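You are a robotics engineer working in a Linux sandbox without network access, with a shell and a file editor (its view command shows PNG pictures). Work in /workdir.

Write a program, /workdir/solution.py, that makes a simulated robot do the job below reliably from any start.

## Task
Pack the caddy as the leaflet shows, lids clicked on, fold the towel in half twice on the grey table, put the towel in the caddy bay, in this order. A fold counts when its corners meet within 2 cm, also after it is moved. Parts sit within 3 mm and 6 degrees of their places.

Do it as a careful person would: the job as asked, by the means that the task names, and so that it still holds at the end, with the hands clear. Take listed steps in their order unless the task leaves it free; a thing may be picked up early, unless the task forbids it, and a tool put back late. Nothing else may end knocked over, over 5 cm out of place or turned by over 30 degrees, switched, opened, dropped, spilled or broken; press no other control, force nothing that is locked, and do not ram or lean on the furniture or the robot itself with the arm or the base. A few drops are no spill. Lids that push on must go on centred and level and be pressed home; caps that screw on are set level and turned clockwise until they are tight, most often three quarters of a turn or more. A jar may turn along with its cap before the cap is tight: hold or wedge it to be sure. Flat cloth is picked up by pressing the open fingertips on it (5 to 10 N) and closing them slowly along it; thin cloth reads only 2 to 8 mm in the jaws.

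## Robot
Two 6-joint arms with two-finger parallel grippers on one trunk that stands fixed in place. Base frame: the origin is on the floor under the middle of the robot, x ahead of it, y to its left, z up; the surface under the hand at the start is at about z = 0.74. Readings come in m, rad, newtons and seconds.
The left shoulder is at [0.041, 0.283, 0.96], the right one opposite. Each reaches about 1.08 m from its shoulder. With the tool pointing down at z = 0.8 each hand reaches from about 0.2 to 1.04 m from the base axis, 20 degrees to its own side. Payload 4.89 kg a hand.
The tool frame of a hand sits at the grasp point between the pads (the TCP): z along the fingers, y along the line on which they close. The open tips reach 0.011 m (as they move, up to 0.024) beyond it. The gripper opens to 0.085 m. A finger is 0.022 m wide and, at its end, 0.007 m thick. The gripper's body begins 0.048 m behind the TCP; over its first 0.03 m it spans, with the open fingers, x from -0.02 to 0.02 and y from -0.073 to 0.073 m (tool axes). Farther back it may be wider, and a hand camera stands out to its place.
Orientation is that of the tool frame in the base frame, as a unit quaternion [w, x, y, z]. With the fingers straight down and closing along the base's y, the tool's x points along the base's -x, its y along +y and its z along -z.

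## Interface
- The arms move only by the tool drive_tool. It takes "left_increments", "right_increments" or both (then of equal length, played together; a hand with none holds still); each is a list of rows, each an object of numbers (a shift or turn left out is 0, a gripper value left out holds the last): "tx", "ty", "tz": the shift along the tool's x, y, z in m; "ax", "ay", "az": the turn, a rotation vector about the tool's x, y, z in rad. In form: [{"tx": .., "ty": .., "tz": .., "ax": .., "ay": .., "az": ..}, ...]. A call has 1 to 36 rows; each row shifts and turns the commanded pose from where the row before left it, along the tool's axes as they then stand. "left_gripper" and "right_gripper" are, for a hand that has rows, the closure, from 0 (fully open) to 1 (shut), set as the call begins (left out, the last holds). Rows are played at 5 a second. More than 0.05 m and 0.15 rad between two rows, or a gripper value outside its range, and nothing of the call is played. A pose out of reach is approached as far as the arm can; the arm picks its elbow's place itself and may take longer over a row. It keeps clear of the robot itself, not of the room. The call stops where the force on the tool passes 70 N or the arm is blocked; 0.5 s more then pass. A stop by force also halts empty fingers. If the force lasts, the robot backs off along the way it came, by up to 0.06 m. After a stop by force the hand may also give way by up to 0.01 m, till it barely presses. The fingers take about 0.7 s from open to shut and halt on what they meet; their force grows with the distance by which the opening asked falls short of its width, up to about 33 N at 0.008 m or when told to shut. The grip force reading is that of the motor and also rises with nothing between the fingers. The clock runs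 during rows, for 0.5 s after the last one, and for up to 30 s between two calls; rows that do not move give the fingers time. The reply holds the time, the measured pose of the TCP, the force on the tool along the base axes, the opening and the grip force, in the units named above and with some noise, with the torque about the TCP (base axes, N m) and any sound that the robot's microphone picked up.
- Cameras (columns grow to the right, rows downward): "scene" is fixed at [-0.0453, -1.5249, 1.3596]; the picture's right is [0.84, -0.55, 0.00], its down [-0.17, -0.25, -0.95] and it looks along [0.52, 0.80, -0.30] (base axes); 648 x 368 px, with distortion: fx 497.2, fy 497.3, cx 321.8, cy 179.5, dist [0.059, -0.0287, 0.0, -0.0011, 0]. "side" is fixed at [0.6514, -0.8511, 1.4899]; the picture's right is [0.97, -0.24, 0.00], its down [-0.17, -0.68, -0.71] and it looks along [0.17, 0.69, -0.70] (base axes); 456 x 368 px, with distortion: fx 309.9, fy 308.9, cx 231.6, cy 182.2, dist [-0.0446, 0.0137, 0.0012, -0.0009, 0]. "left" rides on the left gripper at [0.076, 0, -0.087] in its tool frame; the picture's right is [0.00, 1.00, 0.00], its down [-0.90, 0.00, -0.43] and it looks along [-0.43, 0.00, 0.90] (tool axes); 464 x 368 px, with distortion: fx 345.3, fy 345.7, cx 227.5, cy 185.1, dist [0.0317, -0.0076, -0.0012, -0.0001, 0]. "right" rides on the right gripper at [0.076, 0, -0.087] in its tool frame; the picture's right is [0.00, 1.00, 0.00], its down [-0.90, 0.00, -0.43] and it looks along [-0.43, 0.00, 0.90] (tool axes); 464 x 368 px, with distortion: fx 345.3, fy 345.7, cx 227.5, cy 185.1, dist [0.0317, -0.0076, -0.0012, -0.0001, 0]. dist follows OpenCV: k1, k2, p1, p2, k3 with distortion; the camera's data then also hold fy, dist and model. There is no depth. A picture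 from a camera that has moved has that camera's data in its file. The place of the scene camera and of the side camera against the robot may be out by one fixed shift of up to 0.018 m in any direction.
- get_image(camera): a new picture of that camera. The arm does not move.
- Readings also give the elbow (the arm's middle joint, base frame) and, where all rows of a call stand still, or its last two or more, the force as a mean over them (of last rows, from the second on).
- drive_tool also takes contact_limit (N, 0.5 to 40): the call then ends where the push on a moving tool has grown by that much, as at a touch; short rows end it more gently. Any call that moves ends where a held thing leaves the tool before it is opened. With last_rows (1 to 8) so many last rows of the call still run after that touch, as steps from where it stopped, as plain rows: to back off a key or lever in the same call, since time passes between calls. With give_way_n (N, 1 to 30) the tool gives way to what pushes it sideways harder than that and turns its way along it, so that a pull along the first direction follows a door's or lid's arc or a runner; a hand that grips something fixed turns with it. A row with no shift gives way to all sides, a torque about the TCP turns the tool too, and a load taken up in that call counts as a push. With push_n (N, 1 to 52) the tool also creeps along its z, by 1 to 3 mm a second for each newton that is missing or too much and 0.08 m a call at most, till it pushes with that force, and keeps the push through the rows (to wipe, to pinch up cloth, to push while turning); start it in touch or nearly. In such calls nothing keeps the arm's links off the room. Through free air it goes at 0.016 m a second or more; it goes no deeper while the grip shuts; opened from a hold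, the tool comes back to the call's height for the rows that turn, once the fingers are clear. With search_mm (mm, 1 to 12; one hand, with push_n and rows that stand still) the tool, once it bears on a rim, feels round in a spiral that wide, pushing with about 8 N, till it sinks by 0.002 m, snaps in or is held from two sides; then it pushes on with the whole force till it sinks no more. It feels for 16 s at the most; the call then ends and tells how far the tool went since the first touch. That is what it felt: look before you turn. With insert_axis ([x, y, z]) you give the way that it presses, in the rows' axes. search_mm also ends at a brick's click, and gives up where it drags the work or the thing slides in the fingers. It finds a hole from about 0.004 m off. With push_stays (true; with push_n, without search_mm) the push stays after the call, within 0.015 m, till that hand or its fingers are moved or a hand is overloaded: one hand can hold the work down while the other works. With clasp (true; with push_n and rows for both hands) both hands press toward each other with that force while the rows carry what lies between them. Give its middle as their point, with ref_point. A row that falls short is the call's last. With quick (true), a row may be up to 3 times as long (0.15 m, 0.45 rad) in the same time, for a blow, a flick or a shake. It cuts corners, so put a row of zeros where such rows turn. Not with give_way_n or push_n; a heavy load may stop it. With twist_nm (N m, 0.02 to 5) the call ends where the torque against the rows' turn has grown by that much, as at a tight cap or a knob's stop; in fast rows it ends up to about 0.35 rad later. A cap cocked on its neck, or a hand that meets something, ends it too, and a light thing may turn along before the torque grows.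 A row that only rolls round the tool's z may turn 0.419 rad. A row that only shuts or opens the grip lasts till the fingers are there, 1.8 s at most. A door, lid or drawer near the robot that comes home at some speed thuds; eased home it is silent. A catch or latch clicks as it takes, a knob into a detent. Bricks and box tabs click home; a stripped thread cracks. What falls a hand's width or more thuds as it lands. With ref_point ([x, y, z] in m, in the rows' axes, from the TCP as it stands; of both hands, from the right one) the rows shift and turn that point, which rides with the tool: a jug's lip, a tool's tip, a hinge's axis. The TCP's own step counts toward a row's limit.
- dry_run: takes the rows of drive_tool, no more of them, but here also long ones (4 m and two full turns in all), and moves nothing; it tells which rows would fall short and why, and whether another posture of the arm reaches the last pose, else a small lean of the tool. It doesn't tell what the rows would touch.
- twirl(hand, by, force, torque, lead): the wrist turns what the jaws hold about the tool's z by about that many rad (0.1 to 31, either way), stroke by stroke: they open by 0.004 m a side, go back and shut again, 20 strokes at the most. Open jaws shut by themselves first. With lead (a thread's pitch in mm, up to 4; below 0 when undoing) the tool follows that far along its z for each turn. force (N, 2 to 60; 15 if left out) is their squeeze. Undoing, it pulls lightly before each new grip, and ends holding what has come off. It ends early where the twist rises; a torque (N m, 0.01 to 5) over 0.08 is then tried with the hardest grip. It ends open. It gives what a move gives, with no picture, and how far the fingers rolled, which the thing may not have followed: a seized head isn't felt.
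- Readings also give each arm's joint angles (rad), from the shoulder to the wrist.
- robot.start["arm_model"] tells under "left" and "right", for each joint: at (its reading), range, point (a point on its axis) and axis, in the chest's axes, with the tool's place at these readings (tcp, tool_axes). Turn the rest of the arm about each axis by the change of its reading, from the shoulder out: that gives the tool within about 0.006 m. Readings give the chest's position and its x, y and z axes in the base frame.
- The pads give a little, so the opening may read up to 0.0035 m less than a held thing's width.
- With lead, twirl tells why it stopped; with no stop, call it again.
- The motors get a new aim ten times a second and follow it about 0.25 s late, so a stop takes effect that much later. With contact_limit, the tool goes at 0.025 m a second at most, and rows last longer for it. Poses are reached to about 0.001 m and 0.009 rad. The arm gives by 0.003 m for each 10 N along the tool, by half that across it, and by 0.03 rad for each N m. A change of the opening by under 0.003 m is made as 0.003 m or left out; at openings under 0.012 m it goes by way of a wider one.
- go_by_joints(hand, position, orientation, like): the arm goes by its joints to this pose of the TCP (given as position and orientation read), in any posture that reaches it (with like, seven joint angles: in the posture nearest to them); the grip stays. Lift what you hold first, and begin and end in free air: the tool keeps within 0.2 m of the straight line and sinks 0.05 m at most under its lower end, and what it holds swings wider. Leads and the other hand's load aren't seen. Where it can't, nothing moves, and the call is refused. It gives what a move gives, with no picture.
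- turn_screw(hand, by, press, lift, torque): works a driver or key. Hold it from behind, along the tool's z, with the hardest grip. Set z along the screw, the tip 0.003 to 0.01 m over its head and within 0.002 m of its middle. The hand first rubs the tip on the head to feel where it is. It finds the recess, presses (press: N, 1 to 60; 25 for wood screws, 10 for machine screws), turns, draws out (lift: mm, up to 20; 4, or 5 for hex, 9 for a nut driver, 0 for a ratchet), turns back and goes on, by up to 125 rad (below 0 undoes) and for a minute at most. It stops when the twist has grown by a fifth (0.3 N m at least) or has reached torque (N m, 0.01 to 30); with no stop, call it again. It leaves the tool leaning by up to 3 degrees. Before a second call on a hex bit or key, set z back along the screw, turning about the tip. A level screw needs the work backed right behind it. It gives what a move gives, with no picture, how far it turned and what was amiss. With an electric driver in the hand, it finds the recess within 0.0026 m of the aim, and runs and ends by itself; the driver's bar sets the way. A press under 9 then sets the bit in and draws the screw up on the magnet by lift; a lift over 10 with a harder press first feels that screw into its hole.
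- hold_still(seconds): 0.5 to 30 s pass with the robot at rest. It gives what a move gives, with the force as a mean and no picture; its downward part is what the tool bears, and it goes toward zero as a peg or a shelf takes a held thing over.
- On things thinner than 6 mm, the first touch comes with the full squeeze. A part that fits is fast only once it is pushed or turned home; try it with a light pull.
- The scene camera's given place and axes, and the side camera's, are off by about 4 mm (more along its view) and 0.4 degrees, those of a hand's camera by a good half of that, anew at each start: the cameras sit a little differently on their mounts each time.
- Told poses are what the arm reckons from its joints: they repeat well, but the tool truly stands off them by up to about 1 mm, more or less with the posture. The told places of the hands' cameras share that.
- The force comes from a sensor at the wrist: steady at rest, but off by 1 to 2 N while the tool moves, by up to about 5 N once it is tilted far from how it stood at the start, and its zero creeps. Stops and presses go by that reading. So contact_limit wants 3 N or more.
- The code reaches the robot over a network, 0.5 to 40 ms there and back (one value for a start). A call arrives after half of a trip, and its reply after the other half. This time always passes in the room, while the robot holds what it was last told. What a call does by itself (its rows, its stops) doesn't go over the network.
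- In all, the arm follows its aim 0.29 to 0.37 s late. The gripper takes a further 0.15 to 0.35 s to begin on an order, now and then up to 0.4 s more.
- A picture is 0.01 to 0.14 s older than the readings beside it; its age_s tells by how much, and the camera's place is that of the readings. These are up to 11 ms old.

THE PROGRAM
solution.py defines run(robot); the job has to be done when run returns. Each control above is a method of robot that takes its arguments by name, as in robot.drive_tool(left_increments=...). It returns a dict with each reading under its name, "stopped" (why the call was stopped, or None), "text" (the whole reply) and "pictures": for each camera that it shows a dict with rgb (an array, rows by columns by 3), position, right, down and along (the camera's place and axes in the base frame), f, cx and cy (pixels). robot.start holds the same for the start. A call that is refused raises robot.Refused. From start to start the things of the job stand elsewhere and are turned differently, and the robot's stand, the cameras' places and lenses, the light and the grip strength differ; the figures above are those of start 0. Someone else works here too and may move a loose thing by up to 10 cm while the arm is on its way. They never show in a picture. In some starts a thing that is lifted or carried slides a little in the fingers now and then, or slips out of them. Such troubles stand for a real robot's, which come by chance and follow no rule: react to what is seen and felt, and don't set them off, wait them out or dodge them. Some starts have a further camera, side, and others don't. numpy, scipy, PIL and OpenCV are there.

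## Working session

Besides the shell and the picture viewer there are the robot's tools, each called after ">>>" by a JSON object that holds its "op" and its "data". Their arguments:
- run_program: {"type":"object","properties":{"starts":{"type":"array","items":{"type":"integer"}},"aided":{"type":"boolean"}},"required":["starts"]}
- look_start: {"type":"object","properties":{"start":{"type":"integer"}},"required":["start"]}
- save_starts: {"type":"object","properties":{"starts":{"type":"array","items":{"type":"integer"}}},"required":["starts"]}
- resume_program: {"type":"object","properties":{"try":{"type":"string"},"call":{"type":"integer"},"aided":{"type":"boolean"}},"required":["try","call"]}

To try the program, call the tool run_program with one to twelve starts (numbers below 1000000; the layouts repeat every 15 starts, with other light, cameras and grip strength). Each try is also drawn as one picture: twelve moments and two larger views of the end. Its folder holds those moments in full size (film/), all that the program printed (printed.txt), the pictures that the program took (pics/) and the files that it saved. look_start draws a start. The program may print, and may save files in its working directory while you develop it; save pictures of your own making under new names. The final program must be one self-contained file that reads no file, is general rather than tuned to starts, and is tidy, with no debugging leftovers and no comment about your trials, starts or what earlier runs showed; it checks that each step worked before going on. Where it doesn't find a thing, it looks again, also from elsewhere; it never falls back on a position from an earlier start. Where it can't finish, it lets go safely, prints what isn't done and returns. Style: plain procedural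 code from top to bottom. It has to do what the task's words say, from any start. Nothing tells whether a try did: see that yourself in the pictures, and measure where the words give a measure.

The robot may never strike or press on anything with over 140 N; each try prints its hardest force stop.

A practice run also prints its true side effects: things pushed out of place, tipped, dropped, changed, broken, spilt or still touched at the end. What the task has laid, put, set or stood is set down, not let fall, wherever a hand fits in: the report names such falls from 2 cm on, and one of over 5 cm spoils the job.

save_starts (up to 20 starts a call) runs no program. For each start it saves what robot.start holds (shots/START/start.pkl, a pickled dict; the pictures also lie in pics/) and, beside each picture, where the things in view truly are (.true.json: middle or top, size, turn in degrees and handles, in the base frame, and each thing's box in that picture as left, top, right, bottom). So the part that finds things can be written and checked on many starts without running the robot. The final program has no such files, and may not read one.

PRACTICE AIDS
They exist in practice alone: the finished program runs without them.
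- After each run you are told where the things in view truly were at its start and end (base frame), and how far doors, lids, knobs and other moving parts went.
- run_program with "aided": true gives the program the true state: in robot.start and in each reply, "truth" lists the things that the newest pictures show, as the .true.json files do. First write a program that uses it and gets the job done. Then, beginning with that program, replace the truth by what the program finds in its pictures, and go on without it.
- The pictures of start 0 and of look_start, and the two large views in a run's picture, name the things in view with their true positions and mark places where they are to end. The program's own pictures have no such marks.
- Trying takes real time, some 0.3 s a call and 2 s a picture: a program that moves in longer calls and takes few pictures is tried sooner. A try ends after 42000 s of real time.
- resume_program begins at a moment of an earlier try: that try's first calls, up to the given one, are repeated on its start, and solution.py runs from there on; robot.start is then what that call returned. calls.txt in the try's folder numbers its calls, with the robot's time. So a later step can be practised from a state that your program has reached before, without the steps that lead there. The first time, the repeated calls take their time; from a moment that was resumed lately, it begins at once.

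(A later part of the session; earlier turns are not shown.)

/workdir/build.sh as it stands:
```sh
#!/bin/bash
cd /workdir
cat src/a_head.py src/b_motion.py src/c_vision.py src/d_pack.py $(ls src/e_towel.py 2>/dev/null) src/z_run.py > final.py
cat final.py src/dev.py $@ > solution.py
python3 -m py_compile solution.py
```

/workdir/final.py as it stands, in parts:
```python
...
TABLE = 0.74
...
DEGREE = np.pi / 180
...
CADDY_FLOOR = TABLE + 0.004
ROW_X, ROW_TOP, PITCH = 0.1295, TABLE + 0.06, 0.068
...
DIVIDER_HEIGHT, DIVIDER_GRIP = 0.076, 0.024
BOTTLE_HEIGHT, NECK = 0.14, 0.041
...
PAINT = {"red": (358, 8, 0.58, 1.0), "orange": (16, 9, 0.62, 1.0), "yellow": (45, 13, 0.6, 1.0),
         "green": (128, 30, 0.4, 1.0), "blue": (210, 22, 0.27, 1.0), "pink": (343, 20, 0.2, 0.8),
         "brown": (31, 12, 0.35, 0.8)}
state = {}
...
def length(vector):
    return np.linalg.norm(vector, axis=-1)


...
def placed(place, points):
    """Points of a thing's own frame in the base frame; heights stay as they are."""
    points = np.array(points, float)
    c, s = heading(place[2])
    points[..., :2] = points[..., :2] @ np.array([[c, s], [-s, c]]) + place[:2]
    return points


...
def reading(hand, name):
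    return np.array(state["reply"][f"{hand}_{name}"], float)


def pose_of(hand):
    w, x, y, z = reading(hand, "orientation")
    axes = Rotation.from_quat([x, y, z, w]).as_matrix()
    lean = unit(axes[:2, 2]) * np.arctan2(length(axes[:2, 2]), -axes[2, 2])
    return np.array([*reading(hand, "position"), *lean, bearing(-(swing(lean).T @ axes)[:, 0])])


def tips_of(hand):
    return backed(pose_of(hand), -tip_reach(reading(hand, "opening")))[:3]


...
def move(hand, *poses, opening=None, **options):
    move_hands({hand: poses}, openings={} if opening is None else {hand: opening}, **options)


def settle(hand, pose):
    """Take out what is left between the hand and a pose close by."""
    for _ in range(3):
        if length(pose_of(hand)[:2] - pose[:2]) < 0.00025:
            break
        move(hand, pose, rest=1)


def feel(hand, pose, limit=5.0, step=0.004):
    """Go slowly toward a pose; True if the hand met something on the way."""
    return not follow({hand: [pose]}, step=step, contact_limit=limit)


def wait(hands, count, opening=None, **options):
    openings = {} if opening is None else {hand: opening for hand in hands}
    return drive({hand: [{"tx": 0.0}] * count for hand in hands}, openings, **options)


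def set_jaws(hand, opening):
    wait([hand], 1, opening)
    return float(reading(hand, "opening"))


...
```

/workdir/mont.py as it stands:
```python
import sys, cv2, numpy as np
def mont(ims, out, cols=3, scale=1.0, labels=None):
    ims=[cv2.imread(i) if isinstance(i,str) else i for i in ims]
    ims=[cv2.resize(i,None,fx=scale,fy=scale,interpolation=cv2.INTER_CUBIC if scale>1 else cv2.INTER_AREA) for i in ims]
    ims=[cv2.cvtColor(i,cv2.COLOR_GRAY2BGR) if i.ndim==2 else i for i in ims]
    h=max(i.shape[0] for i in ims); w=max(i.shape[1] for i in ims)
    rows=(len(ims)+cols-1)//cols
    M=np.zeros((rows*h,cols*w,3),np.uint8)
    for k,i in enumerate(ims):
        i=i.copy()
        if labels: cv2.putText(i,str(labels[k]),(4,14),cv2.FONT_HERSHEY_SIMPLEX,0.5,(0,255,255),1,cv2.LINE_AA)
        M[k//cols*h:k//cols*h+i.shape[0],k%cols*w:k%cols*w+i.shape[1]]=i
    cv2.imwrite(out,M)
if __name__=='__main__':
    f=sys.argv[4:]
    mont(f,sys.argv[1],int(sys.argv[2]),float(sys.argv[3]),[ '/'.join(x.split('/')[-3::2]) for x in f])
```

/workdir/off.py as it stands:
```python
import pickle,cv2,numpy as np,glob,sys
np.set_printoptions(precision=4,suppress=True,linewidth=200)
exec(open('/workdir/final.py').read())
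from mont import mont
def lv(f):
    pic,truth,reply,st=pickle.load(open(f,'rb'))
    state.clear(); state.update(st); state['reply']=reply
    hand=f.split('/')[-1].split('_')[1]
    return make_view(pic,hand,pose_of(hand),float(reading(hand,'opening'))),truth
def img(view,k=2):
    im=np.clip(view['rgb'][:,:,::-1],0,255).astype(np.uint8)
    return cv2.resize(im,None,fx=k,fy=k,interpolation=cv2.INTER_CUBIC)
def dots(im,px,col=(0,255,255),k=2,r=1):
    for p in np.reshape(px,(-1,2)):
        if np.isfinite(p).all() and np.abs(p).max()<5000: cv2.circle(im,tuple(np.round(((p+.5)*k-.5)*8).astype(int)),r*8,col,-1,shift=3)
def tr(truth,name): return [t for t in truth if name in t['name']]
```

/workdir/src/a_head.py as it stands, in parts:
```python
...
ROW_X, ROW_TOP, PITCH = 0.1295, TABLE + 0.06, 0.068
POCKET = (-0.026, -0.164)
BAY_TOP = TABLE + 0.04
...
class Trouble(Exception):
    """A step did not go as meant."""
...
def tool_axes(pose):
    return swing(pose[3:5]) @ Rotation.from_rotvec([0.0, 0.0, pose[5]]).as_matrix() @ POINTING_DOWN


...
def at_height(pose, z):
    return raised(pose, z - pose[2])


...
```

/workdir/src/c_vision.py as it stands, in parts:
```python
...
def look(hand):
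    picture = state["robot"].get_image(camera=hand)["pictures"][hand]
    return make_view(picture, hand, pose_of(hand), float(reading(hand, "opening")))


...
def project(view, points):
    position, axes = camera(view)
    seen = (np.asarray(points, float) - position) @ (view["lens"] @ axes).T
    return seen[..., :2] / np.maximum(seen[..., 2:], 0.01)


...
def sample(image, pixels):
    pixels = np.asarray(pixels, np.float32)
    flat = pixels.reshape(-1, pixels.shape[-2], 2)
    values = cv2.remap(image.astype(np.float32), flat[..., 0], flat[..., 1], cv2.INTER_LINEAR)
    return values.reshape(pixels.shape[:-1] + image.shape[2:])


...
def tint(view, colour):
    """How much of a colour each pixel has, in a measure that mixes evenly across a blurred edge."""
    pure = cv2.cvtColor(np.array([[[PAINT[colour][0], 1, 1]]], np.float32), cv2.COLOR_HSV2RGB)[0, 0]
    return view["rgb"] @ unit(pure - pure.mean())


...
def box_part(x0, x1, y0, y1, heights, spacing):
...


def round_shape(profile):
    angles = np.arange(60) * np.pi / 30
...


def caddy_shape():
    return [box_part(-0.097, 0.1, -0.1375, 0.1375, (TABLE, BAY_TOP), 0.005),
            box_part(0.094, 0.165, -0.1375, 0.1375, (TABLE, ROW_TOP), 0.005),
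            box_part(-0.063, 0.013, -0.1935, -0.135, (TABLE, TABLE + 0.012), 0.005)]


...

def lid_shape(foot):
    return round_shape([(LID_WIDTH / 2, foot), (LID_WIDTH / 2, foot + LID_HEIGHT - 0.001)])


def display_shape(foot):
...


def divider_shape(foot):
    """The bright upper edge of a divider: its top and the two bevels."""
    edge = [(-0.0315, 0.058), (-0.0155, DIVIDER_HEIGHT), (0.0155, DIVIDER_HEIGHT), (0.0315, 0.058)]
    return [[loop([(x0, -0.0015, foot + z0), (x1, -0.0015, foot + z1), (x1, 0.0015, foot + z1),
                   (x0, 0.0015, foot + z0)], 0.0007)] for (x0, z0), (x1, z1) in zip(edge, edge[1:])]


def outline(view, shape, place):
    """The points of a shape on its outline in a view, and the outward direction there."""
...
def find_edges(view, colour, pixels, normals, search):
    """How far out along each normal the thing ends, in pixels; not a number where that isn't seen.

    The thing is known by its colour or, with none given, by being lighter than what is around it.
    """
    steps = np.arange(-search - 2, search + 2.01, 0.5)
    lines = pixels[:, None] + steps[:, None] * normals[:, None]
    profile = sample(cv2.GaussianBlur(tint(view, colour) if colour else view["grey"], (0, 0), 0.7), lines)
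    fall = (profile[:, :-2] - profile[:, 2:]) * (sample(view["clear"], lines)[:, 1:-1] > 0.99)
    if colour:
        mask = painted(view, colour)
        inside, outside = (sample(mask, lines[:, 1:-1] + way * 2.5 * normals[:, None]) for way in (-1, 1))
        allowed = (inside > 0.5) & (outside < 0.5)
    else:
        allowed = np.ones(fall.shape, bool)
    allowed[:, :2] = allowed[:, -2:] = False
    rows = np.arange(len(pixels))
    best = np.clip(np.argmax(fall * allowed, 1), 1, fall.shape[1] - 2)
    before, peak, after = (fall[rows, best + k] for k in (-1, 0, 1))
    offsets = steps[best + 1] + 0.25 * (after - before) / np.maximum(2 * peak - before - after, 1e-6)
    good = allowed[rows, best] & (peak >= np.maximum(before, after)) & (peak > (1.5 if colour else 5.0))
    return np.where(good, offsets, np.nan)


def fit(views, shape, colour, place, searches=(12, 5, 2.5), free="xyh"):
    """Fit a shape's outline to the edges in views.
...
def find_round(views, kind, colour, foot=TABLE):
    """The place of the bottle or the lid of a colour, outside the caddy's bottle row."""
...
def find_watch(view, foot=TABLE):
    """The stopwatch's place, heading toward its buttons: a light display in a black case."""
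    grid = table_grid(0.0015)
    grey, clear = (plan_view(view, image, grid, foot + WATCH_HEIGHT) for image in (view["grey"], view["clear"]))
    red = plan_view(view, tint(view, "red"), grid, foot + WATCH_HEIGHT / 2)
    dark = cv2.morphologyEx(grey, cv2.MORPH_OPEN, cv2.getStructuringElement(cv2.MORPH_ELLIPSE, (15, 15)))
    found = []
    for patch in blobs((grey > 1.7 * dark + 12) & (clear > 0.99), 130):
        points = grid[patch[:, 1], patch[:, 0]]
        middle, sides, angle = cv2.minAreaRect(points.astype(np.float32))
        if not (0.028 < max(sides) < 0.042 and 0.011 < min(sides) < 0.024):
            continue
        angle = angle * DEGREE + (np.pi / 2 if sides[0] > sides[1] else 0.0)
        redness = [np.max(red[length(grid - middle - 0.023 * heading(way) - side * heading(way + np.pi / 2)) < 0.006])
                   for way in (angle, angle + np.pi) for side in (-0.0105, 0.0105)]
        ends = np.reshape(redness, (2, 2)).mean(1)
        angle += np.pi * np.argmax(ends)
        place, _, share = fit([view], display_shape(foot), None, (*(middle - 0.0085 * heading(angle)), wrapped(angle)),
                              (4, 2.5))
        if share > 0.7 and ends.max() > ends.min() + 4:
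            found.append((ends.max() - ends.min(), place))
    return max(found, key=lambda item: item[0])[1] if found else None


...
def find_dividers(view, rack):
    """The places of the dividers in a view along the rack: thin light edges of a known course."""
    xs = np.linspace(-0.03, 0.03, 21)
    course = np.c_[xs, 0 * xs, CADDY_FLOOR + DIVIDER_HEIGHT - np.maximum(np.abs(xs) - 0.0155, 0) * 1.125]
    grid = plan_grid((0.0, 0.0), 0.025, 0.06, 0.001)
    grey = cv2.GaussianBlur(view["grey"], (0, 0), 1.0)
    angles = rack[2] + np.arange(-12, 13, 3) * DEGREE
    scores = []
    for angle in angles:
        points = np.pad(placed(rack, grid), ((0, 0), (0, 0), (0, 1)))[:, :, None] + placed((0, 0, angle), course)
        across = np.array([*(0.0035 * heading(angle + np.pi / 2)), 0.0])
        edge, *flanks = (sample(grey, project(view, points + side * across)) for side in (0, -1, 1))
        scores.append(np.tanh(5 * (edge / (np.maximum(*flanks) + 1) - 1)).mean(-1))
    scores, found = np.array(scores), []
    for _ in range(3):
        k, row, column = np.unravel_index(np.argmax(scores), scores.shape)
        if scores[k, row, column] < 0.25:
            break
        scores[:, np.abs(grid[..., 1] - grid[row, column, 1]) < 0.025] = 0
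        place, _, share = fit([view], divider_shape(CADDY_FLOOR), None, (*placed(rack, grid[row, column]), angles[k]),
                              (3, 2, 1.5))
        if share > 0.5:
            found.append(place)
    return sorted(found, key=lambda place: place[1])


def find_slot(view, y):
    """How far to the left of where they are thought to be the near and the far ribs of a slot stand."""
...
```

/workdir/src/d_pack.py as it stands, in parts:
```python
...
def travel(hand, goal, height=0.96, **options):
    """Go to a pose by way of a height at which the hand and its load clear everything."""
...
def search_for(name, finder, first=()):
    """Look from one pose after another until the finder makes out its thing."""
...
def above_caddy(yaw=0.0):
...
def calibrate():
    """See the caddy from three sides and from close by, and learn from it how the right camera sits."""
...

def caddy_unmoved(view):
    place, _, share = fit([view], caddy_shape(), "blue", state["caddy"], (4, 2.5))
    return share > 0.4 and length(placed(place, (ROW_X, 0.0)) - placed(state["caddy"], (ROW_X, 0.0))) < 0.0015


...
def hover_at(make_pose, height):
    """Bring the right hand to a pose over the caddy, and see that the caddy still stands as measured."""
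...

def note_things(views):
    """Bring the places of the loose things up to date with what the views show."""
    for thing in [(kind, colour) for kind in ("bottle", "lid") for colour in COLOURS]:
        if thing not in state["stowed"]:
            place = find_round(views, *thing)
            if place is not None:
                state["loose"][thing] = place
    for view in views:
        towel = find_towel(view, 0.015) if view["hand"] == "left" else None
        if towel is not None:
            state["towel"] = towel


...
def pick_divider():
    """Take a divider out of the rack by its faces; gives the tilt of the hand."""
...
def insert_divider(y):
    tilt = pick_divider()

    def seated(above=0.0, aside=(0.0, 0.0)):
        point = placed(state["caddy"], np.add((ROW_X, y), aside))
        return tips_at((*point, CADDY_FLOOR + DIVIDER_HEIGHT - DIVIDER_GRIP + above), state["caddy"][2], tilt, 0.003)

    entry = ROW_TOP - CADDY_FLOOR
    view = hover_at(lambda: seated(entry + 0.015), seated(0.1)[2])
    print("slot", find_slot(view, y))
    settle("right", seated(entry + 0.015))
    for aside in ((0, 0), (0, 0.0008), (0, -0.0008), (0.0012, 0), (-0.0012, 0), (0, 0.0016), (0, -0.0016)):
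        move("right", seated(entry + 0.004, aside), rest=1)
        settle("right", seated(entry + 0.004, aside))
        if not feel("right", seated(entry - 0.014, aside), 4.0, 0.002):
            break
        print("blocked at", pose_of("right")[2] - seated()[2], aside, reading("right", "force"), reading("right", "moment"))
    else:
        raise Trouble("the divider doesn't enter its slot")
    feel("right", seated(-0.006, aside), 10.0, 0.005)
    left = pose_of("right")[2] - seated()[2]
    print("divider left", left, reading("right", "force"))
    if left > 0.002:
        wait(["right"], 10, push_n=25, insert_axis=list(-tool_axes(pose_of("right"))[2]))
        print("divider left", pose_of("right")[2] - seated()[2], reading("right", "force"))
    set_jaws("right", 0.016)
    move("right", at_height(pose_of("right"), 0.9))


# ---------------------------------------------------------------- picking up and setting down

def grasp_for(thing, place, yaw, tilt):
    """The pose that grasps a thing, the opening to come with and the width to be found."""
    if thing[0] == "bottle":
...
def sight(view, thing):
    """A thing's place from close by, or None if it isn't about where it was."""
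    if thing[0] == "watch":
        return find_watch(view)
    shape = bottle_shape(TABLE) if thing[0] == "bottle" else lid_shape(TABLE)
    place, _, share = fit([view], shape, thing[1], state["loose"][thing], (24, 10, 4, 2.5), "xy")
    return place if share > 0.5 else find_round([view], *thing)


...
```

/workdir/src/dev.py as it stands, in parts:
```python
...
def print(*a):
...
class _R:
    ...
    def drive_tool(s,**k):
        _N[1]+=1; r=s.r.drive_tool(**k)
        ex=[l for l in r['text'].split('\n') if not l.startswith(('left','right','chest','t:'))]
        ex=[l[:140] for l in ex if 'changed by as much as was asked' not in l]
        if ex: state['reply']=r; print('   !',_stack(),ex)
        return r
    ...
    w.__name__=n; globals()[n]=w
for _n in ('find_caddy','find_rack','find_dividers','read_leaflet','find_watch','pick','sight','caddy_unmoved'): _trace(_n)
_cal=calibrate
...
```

View /workdir/v/a.png

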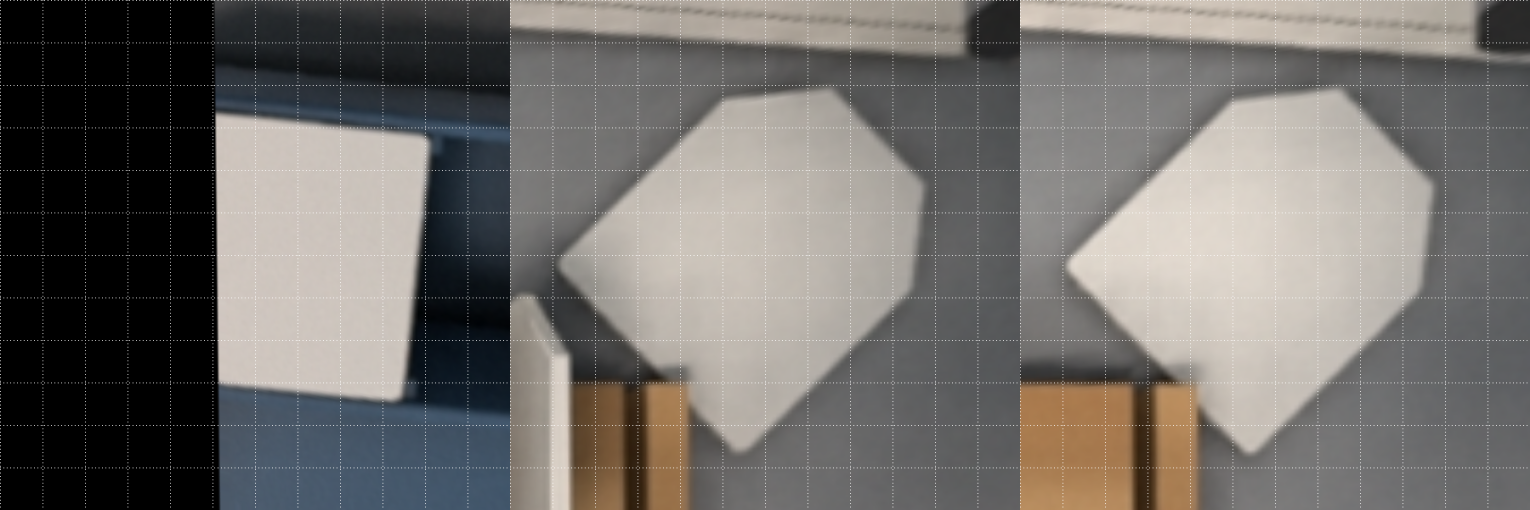

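```bash
cd /workdir; python3 - <<'E'
import re
s=open('src/c_vision.py').read()
s=s.replace("edge = [(-0.0315, 0.058), (-0.0155, DIVIDER_HEIGHT), (0.0155, DIVIDER_HEIGHT), (0.0315, 0.058)]","edge = [(-0.0315, 0.056), (-0.0157, DIVIDER_HEIGHT), (0.0157, DIVIDER_HEIGHT), (0.0315, 0.056)]")
s=s.replace("np.maximum(np.abs(xs) - 0.0155, 0) * 1.125","np.maximum(np.abs(xs) - 0.0157, 0) * 1.27")
s=s.replace('''    The thing is known by its colour or, with none given, by being lighter than what is around it.
''','''    The thing is known by its colour or by being "light" or "dark" against what is around it.
''')
s=s.replace('''    profile = sample(cv2.GaussianBlur(tint(view, colour) if colour else view["grey"], (0, 0), 0.7), lines)
''','''    image = tint(view, colour) if colour in PAINT else view["grey"] * (1 if colour == "light" else -1)
    profile = sample(cv2.GaussianBlur(image, (0, 0), 0.7), lines)
''')
s=s.replace("    if colour:\n        mask = painted","    if colour in PAINT:\n        mask = painted")
s=s.replace("(1.5 if colour else 5.0)","(1.5 if colour in PAINT else 3.0)")
s=s.replace("display_shape(foot), None","display_shape(foot), \"light\"").replace("divider_shape(CADDY_FLOOR), None","divider_shape(CADDY_FLOOR), \"light\"")
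s=s.replace('''def lid_shape(foot):''','''def mouth_shape(foot):
    return [round_shape([(0.0185, foot + BOTTLE_HEIGHT)] * 2)[0][:1]]


def lid_shape(foot):''')
open('src/c_vision.py','w').write(s)
s=open('src/d_pack.py').read()
s=s.replace("divider_shape(CADDY_FLOOR), None","divider_shape(CADDY_FLOOR), \"light\"")
open('src/d_pack.py','w').write(s)
E
./build.sh
cat > /tmp/t.py <<'E'
exec(open('/workdir/off.py').read())
for f in sorted(glob.glob('runs/005_start*/*hover_at.pkl')):
    v,truth=lv(f); c=state['caddy'].copy()
    p,_,sh=fit([v],caddy_shape(),'blue',c,(4,2.5))
    t=tr(truth,'caddy bay')
    print(f,(placed(p,(ROW_X,0))-placed(c,(ROW_X,0)))*1000,(p[2]-c[2])/DEGREE,sh,c,t and t[0].get('top',t[0]))
for f in sorted(glob.glob('runs/005_start*/*pick_divider.pkl')):
    v,truth=lv(f)
    if abs(pose_of('right')[5])<1: continue
    print(f,np.array(find_dividers(v,state['rack'])).ravel())
for f in sorted(glob.glob('runs/005_start*/*_pick.pkl')):
    v,truth=lv(f); tip=tips_of('right')
    k=min([k for k in state['loose'] if k[0]=='bottle'],key=lambda k:length(state['loose'][k][:2]-tip[:2])); p=state['loose'][k]
    t=min(tr(truth,'sports'),key=lambda t:length(np.array(t['centre'][:2])-p[:2]))
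    print(k,t['centre'],p,fit([v],mouth_shape(TABLE),'dark',p,(16,8,4,2.5),'xy'),fit([v],mouth_shape(TABLE),'dark',p,(16,8,4,2.5),'xyz'))
E
python3 /tmp/t.py
```

```text
runs/005_start0/030_right_hover_at.pkl [ 0.3206 -0.5621] -0.04963868278507766 0.9682539682539683 [ 0.7307 -0.3697 -0.1088] [0.73, -0.37, 0.744]
runs/005_start0/048_right_hover_at.pkl [0.8498 0.0689] 0.0053865197159321185 0.9298245614035088 [ 0.7307 -0.3697 -0.1088] [0.731, -0.37, 0.744]
runs/005_start0/071_right_hover_at.pkl [1.0288 0.0528] 0.12639371220026133 0.9344262295081968 [ 0.7307 -0.3697 -0.1088] [0.731, -0.37, 0.744]
runs/005_start1/027_right_hover_at.pkl [-0.2581 -0.5835] 0.0016596024228125986 0.9672131147540983 [ 0.7295 -0.4151 -0.0726] [0.73, -0.416, 0.744]
runs/005_start1/050_right_hover_at.pkl [ 0.2165 -0.0773] 0.20777645690189595 0.9285714285714286 [ 0.7295 -0.4151 -0.0726] [0.73, -0.416, 0.744]
runs/005_start1/074_right_hover_at.pkl [1.4405 0.3308] 0.14443306746957252 0.9333333333333333 [ 0.7295 -0.4151 -0.0726] [0.731, -0.416, 0.744]
runs/005_start2/042_right_hover_at.pkl [-0.3669  0.136 ] -0.033356750055510885 0.9672131147540983 [ 0.7377 -0.4027 -0.0681] [0.737, -0.403, 0.744]
runs/005_start2/064_right_hover_at.pkl [-0.2129 -0.1232] 0.10325968385796568 0.8727272727272727 [ 0.7377 -0.4027 -0.0681] [0.737, -0.403, 0.744]
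runs/005_start3/027_right_hover_at.pkl [-0.0167 -0.1433] 0.11509463209468367 0.967741935483871 [ 0.7351 -0.449   0.0514] [0.735, -0.448, 0.744]
runs/005_start3/051_right_hover_at.pkl [0.3279 0.0979] 0.14413080240245327 0.9473684210526315 [ 0.7351 -0.449   0.0514] [0.735, -0.448, 0.744]
runs/005_start3/072_right_hover_at.pkl [1.3931 0.6029] 0.25660898019679007 0.9193548387096774 [ 0.7351 -0.449   0.0514] [0.735, -0.449, 0.744]
runs/005_start3/077_right_hover_at.pkl [1.864  0.9138] 0.46365500797537784 0.9180327868852459 [ 0.734  -0.4494  0.0493] [0.735, -0.449, 0.744]
runs/005_start0/019_right_pick_divider.pkl [ 0.9657 -0.3965 -0.0017  0.9658 -0.3606 -0.0019  0.9656 -0.3246 -0.0059]
runs/005_start0/037_right_pick_divider.pkl [ 0.9657 -0.3604 -0.003   0.9656 -0.3245 -0.0049]
runs/005_start0/060_right_pick_divider.pkl [ 0.9656 -0.3243 -0.0053]
runs/005_start0/109_right_pick_divider.pkl []
runs/005_start0/114_right_pick_divider.pkl []
runs/005_start1/019_right_pick_divider.pkl [ 0.965  -0.4455  0.0003  0.965  -0.4094  0.003   0.9649 -0.3732  0.0013]
runs/005_start1/039_right_pick_divider.pkl [ 0.9651 -0.4092  0.0019  0.9649 -0.3732 -0.    ]
runs/005_start1/063_right_pick_divider.pkl [ 0.9648 -0.373   0.0015]
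runs/005_start2/019_right_pick_divider.pkl [ 0.9657 -0.3963  0.0018  0.9658 -0.3604  0.0033  0.9654 -0.3244 -0.0017]
runs/005_start2/031_right_pick_divider.pkl [ 0.9659 -0.3605  0.0017  0.9658 -0.3246 -0.0004]
runs/005_start2/055_right_pick_divider.pkl [ 0.9658 -0.3244  0.0013]
runs/005_start2/077_right_pick_divider.pkl []
runs/005_start2/082_right_pick_divider.pkl []
runs/005_start2/087_right_pick_divider.pkl []
runs/005_start3/019_right_pick_divider.pkl [ 0.9654 -0.4476 -0.0033  0.9654 -0.4116 -0.0011  0.9653 -0.3757  0.0014]
runs/005_start3/040_right_pick_divider.pkl [ 0.9652 -0.4115 -0.002   0.9652 -0.3756  0.0013]
runs/005_start3/064_right_pick_divider.pkl [ 0.965  -0.3756  0.001 ]
('bottle', 'green') [0.755, 0.022, 0.81] [0.7538 0.0226 0.    ] (array([0.7563, 0.0236, 0.    ]), np.float64(0.0), np.float64(0.85)) (array([0.7549, 0.023 , 0.    ]), np.float64(0.0026336147046640192), np.float64(0.8833333333333333))
('bottle', 'green') [0.755, 0.022, 0.81] [0.7538 0.0222 0.    ] (array([0.7562, 0.0235, 0.    ]), np.float64(0.0), np.float64(0.8666666666666667)) (array([0.755 , 0.0229, 0.    ]), np.float64(0.002495114839316829), np.float64(0.9333333333333333))
('bottle', 'green') [0.755, 0.022, 0.81] [0.7538 0.0224 0.    ] (array([0.7561, 0.0236, 0.    ]), np.float64(0.0), np.float64(0.8833333333333333)) (array([0.7549, 0.023 , 0.    ]), np.float64(0.002434340851010647), np.float64(0.9166666666666666))
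('bottle', 'red') [0.858, -0.23, 0.81] [ 0.8585 -0.2304  0.    ] (array([ 0.8595, -0.2287,  0.    ]), np.float64(0.0), np.float64(0.55)) (array([ 0.8619, -0.2288,  0.    ]), np.float64(-0.0056048008767096945), np.float64(1.0))
('bottle', 'red') [0.858, -0.23, 0.81] [ 0.8584 -0.2305  0.    ] (array([ 0.859 , -0.2283,  0.    ]), np.float64(0.0), np.float64(0.5166666666666667)) (array([ 0.8616, -0.2285,  0.    ]), np.float64(-0.005973319829499516), np.float64(1.0))
('bottle', 'red') [0.858, -0.23, 0.81] [ 0.8586 -0.2304  0.    ] (array([ 0.8599, -0.2288,  0.    ]), np.float64(0.0), np.float64(0.5166666666666667)) (array([ 0.8622, -0.2288,  0.    ]), np.float64(-0.005676818012360279), np.float64(1.0))
```

```bash
cd /workdir; cat > /tmp/t.py <<'E'
exec(open('/workdir/off.py').read())
ims=[]
v,truth=lv('runs/005_start3/019_right_pick_divider.pkl'); st=dict(state)
for f in sorted(glob.glob('runs/005_start3/*calibrate.pkl'))[1:]:
    v,_=lv(f); state.update(caddy=st['caddy'],mount=st['mount'])
    im=img(v,2)
    pts,px,n=outline(v,caddy_shape(),state['caddy'])
    o=find_edges(v,'blue',px,n,4)
    for p,m,d in zip(px,n,o):
        if np.isfinite(d): cv2.line(im,tuple(np.round(p*2+.5).astype(int)),tuple(np.round((p+m*d*10)*2+.5).astype(int)),(0,255,255),1)
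        else: dots(im,p,(0,0,255))
    ims.append(im)
mont(ims,'v/a.png',2,.85)
E
python3 /tmp/t.py
```

```text
(no output)
```

View /workdir/v/a.png

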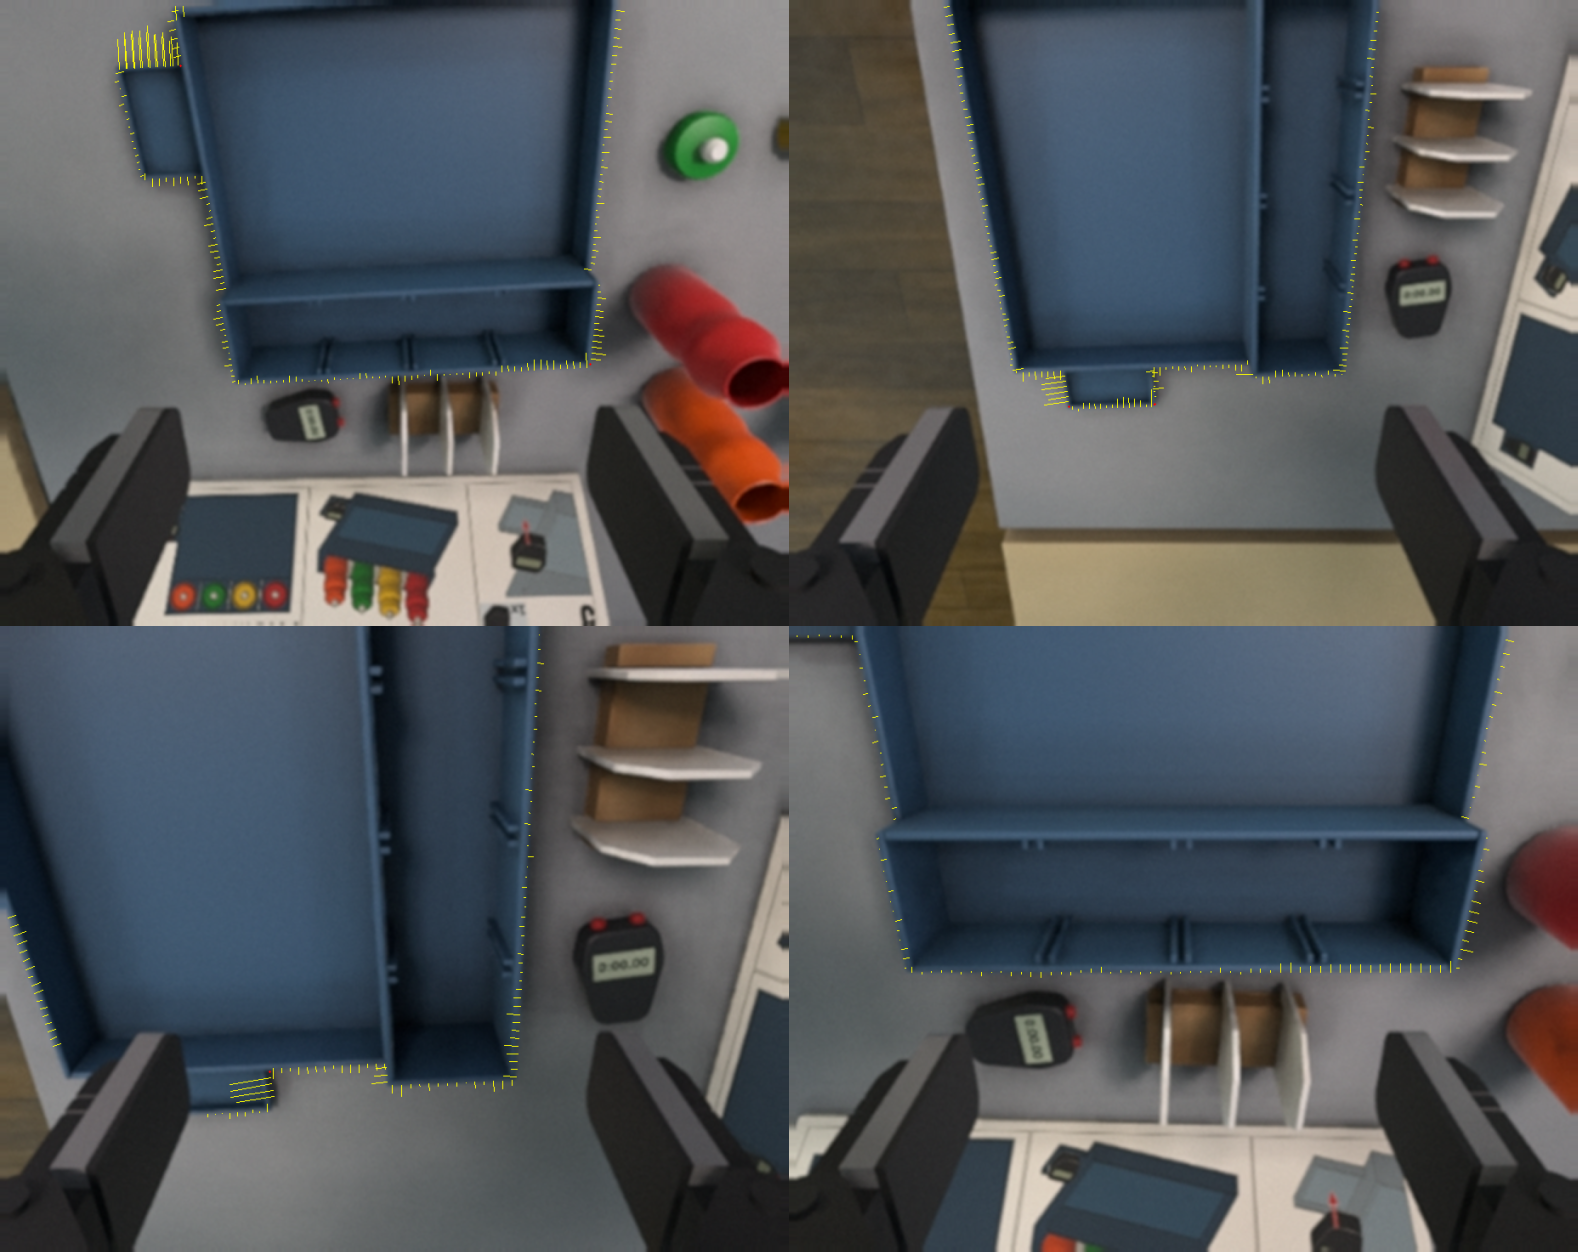

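```bash
cd /workdir; cat > t_model.py <<'E'
exec(open('/workdir/off.py').read())
names='x0 x1 hw bay xr px0 px1 py ph bias top'.split()
P0=np.array([-.097,.165,.1375,.04,.094,-.065,.011,-.1935,.012,0,.06])
def shape(P):
    x0,x1,hw,bay,xr,px0,px1,py,ph,b,top=P
    def bp(a,b,c,d,hs,n):
        out=[]
        for z in hs:
            cs=np.array([(a,c,z),(b,c,z),(b,d,z),(a,d,z)])
            out.append(np.concatenate([np.linspace(p,q,m,endpoint=False) for p,q,m in zip(cs,np.roll(cs,-1,0),n*2)]))
        return out
    return [bp(x0,.1,-hw,hw,(TABLE,TABLE+bay),[40,55]),bp(xr,x1,-hw,hw,(TABLE,TABLE+top),[14,55]),bp(px0,px1,py,-.135,(TABLE,TABLE+ph),[15,12])]
def mids(P): return np.concatenate([(r+np.roll(r,-1,0))/2 for part in shape(P) for r in part])
S=[]
for d in sorted(glob.glob(sys.argv[1])):
    lv(sorted(glob.glob(d+'/*pick_divider.pkl'))[0]); st=dict(state)
    vs=[]
    for f in sorted(glob.glob(d+'/*calibrate.pkl')):
        v,t=lv(f); vs.append(v)
    S.append(dict(vs=vs,x=np.r_[st['caddy'],st['mount']['right']],t=tr(t,'caddy bay')[0]['top']))
P=P0.copy()
for it in range(2):
    M=[]
    allm=mids(P)
    for s in S:
        state['mount']['right']=s['x'][3:]; m=[]
        for v in s['vs']:
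            pts,px,n=outline(v,shape(P),s['x'][:3]); o=find_edges(v,'blue',px,n,3); k=np.isfinite(o)
            idx=np.array([np.argmin(length(allm-p)) for p in pts[k]])
            m.append((v,idx,(px+o[:,None]*n)[k],n[k]))
        M.append(m)
    pri=np.array([2e-4,2e-4,2e-4,.01,.003,.003,.003,.003,.005,1,2e-4])
    def res(x):
        P=x[:11]; am=mids(P); out=[(P-P0)/pri]
        for i,m in enumerate(M):
            y=x[11+9*i:20+9*i]; state['mount']['right']=y[3:]
            out.append(y[3:]/np.array([.003]*3+[.006]*3))
            for v,idx,e,n in m: out.append(((project(v,placed(y[:3],am[idx]))-e)*n).sum(1)+P[9])
        return np.concatenate(out)
    r=least_squares(res,np.r_[P,np.concatenate([s['x'] for s in S])],loss='cauchy',f_scale=.5,x_scale='jac')
    P=r.x[:11]
    for i,s in enumerate(S): s['x']=r.x[11+9*i:20+9*i]
    print(dict(zip(names,P.round(5))),np.median(np.abs(r.fun)))
for s in S: print(s['x'][:3],s['x'][3:]*1000,s['t'])
E
python3 t_model.py 'runs/005_start*' | sed 's/np.float64//g'
```

```text
{'x0': (-0.09594), 'x1': (0.16499), 'hw': (0.13747), 'bay': (0.03989), 'xr': (0.09379), 'px0': (-0.06396), 'px1': (0.01338), 'py': (-0.19248), 'ph': (0.01262), 'bias': (0.33624), 'top': (0.05996)} 0.12938868189246058
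{'x0': (-0.09592), 'x1': (0.16499), 'hw': (0.13746), 'bay': (0.03989), 'xr': (0.09375), 'px0': (-0.06399), 'px1': (0.01339), 'py': (-0.19253), 'ph': (0.0125), 'bias': (0.3312), 'top': (0.05996)} 0.13547825734154523
[ 0.7302 -0.3696 -0.1094] [ 0.3498 -2.4822 -2.8975  4.7815 -1.5843  0.8572] [0.73, -0.37, 0.744]
[ 0.729 -0.415 -0.074] [-0.7387  1.6871 -2.6001  2.887   0.4899 -2.9584] [0.73, -0.416, 0.744]
[ 0.7373 -0.4026 -0.0693] [-0.3961  2.9303 -0.6695 -0.9292  0.842   0.9613] [0.737, -0.403, 0.744]
[ 0.7347 -0.4488  0.049 ] [-0.2058  0.7678 -2.8081 -0.102  -3.0921 -1.2341] [0.735, -0.448, 0.744]
```

```bash
cd /workdir; python3 - <<'E'
s=open('src/c_vision.py').read()
s=s.replace('''box_part(-0.097, 0.1, -0.1375, 0.1375, (TABLE, BAY_TOP), 0.005)''','''box_part(-0.096, 0.1, -0.1375, 0.1375, (TABLE, BAY_TOP), 0.005)''')
s=s.replace('''box_part(-0.063, 0.013, -0.1935, -0.135, (TABLE, TABLE + 0.012), 0.005)''','''box_part(-0.064, 0.0134, -0.1925, -0.135, (TABLE, TABLE + 0.0125), 0.005)''')
s=s.replace("    return np.where(good, offsets, np.nan)","    return np.where(good, offsets - 0.3 * (colour in PAINT), np.nan)")
open('src/c_vision.py','w').write(s)
s=open('src/a_head.py').read()
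s=s.replace("POCKET = (-0.026, -0.164)","POCKET = (-0.0253, -0.1635)")
open('src/a_head.py','w').write(s)
s=open('src/d_pack.py').read()
a=s.index("def caddy_unmoved"); b=s.index("def note_things")
s=s[:a]+'''def track_caddy(view):
    """Measure the caddy anew from close by; gives how far it has gone, or None if the view doesn't match."""
    place, _, share = fit([view], caddy_shape(), "blue", state["caddy"], (8, 4, 2.5))
    change = length(placed(place, (ROW_X, 0.0)) - placed(state["caddy"], (ROW_X, 0.0)))
    print("track", place, share, change)
    if share < 0.35:
        return None
    state["caddy"] = place
    return change


def hover_at(make_pose, height):
    """Bring the right hand to a pose over the caddy, wherever that stands by now."""
    for _ in range(3):
        travel("right", make_pose(), height, rest=1)
        view = look("right")
        change = track_caddy(view)
        if change is None:
            state["caddy"] = search_for("caddy", find_caddy, [above_caddy()])
        elif change < 0.004:
            return view
    raise Trouble("the caddy doesn't stay where it was seen")


'''+s[b:]
a=s.index("    entry = ROW_TOP - CADDY_FLOOR"); b=s.index("# ---------------------------------------------------------------- picking up")
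s=s[:a]+'''    entry = ROW_TOP - CADDY_FLOOR
    view = hover_at(lambda: seated(entry + 0.015), seated(0.1)[2])
    print("slot", find_slot(view, y))
    aside = TEST_ASIDE[int(round(y / PITCH)) + 1]
    down = list(-tool_axes(seated())[2])
    move("right", seated(entry + 0.008, aside), rest=1)
    settle("right", seated(entry + 0.008, aside))
    feel("right", seated(entry - 0.014, aside), 4.0, 0.002)
    for _ in range(3):
        print("divider at", aside, (pose_of("right") - seated())[:3] * 1000, reading("right", "force"), reading("right", "moment"))
        if pose_of("right")[2] < seated(entry - 0.009)[2]:
            break
        wait(["right"], 1, push_n=10, search_mm=5, insert_axis=down)
    else:
        raise Trouble("the divider doesn't enter its slot")
    feel("right", at_height(pose_of("right"), seated(-0.006)[2]), 10.0, 0.005)
    left = pose_of("right")[2] - seated()[2]
    print("divider left", left, reading("right", "force"))
    if left > 0.002:
        wait(["right"], 10, push_n=25, insert_axis=down)
        print("divider left", pose_of("right")[2] - seated()[2], reading("right", "force"))
    set_jaws("right", 0.016)
    move("right", at_height(pose_of("right"), 0.9))


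'''+s[b:]
s=s.replace("return place if share > 0.5 else find_round([view], *thing)","print('sight share', share)\n    return place if share > 0.25 else find_round([view], *thing)")
open('src/d_pack.py','w').write(s)
s=open('src/dev.py').read()
s=s.replace(",'caddy_unmoved'","")
s=s.replace("ex=[l[:140]","ex=[l[:260]")
s+='''
TEST_ASIDE=[(0.0028,0),(-0.0025,0.0012),(0,-0.0018)]
_att=attempt
def attempt(step,*a,**k):
    try: _att(step,*a,tries=2)
    except Trouble as t: print('GAVE UP',t)
'''
open('src/dev.py','w').write(s)
E
./build.sh; sed -i 's/p,_,sh=fit/p,_,sh=fit/' /tmp/t.py
```

```text
(no output)
```

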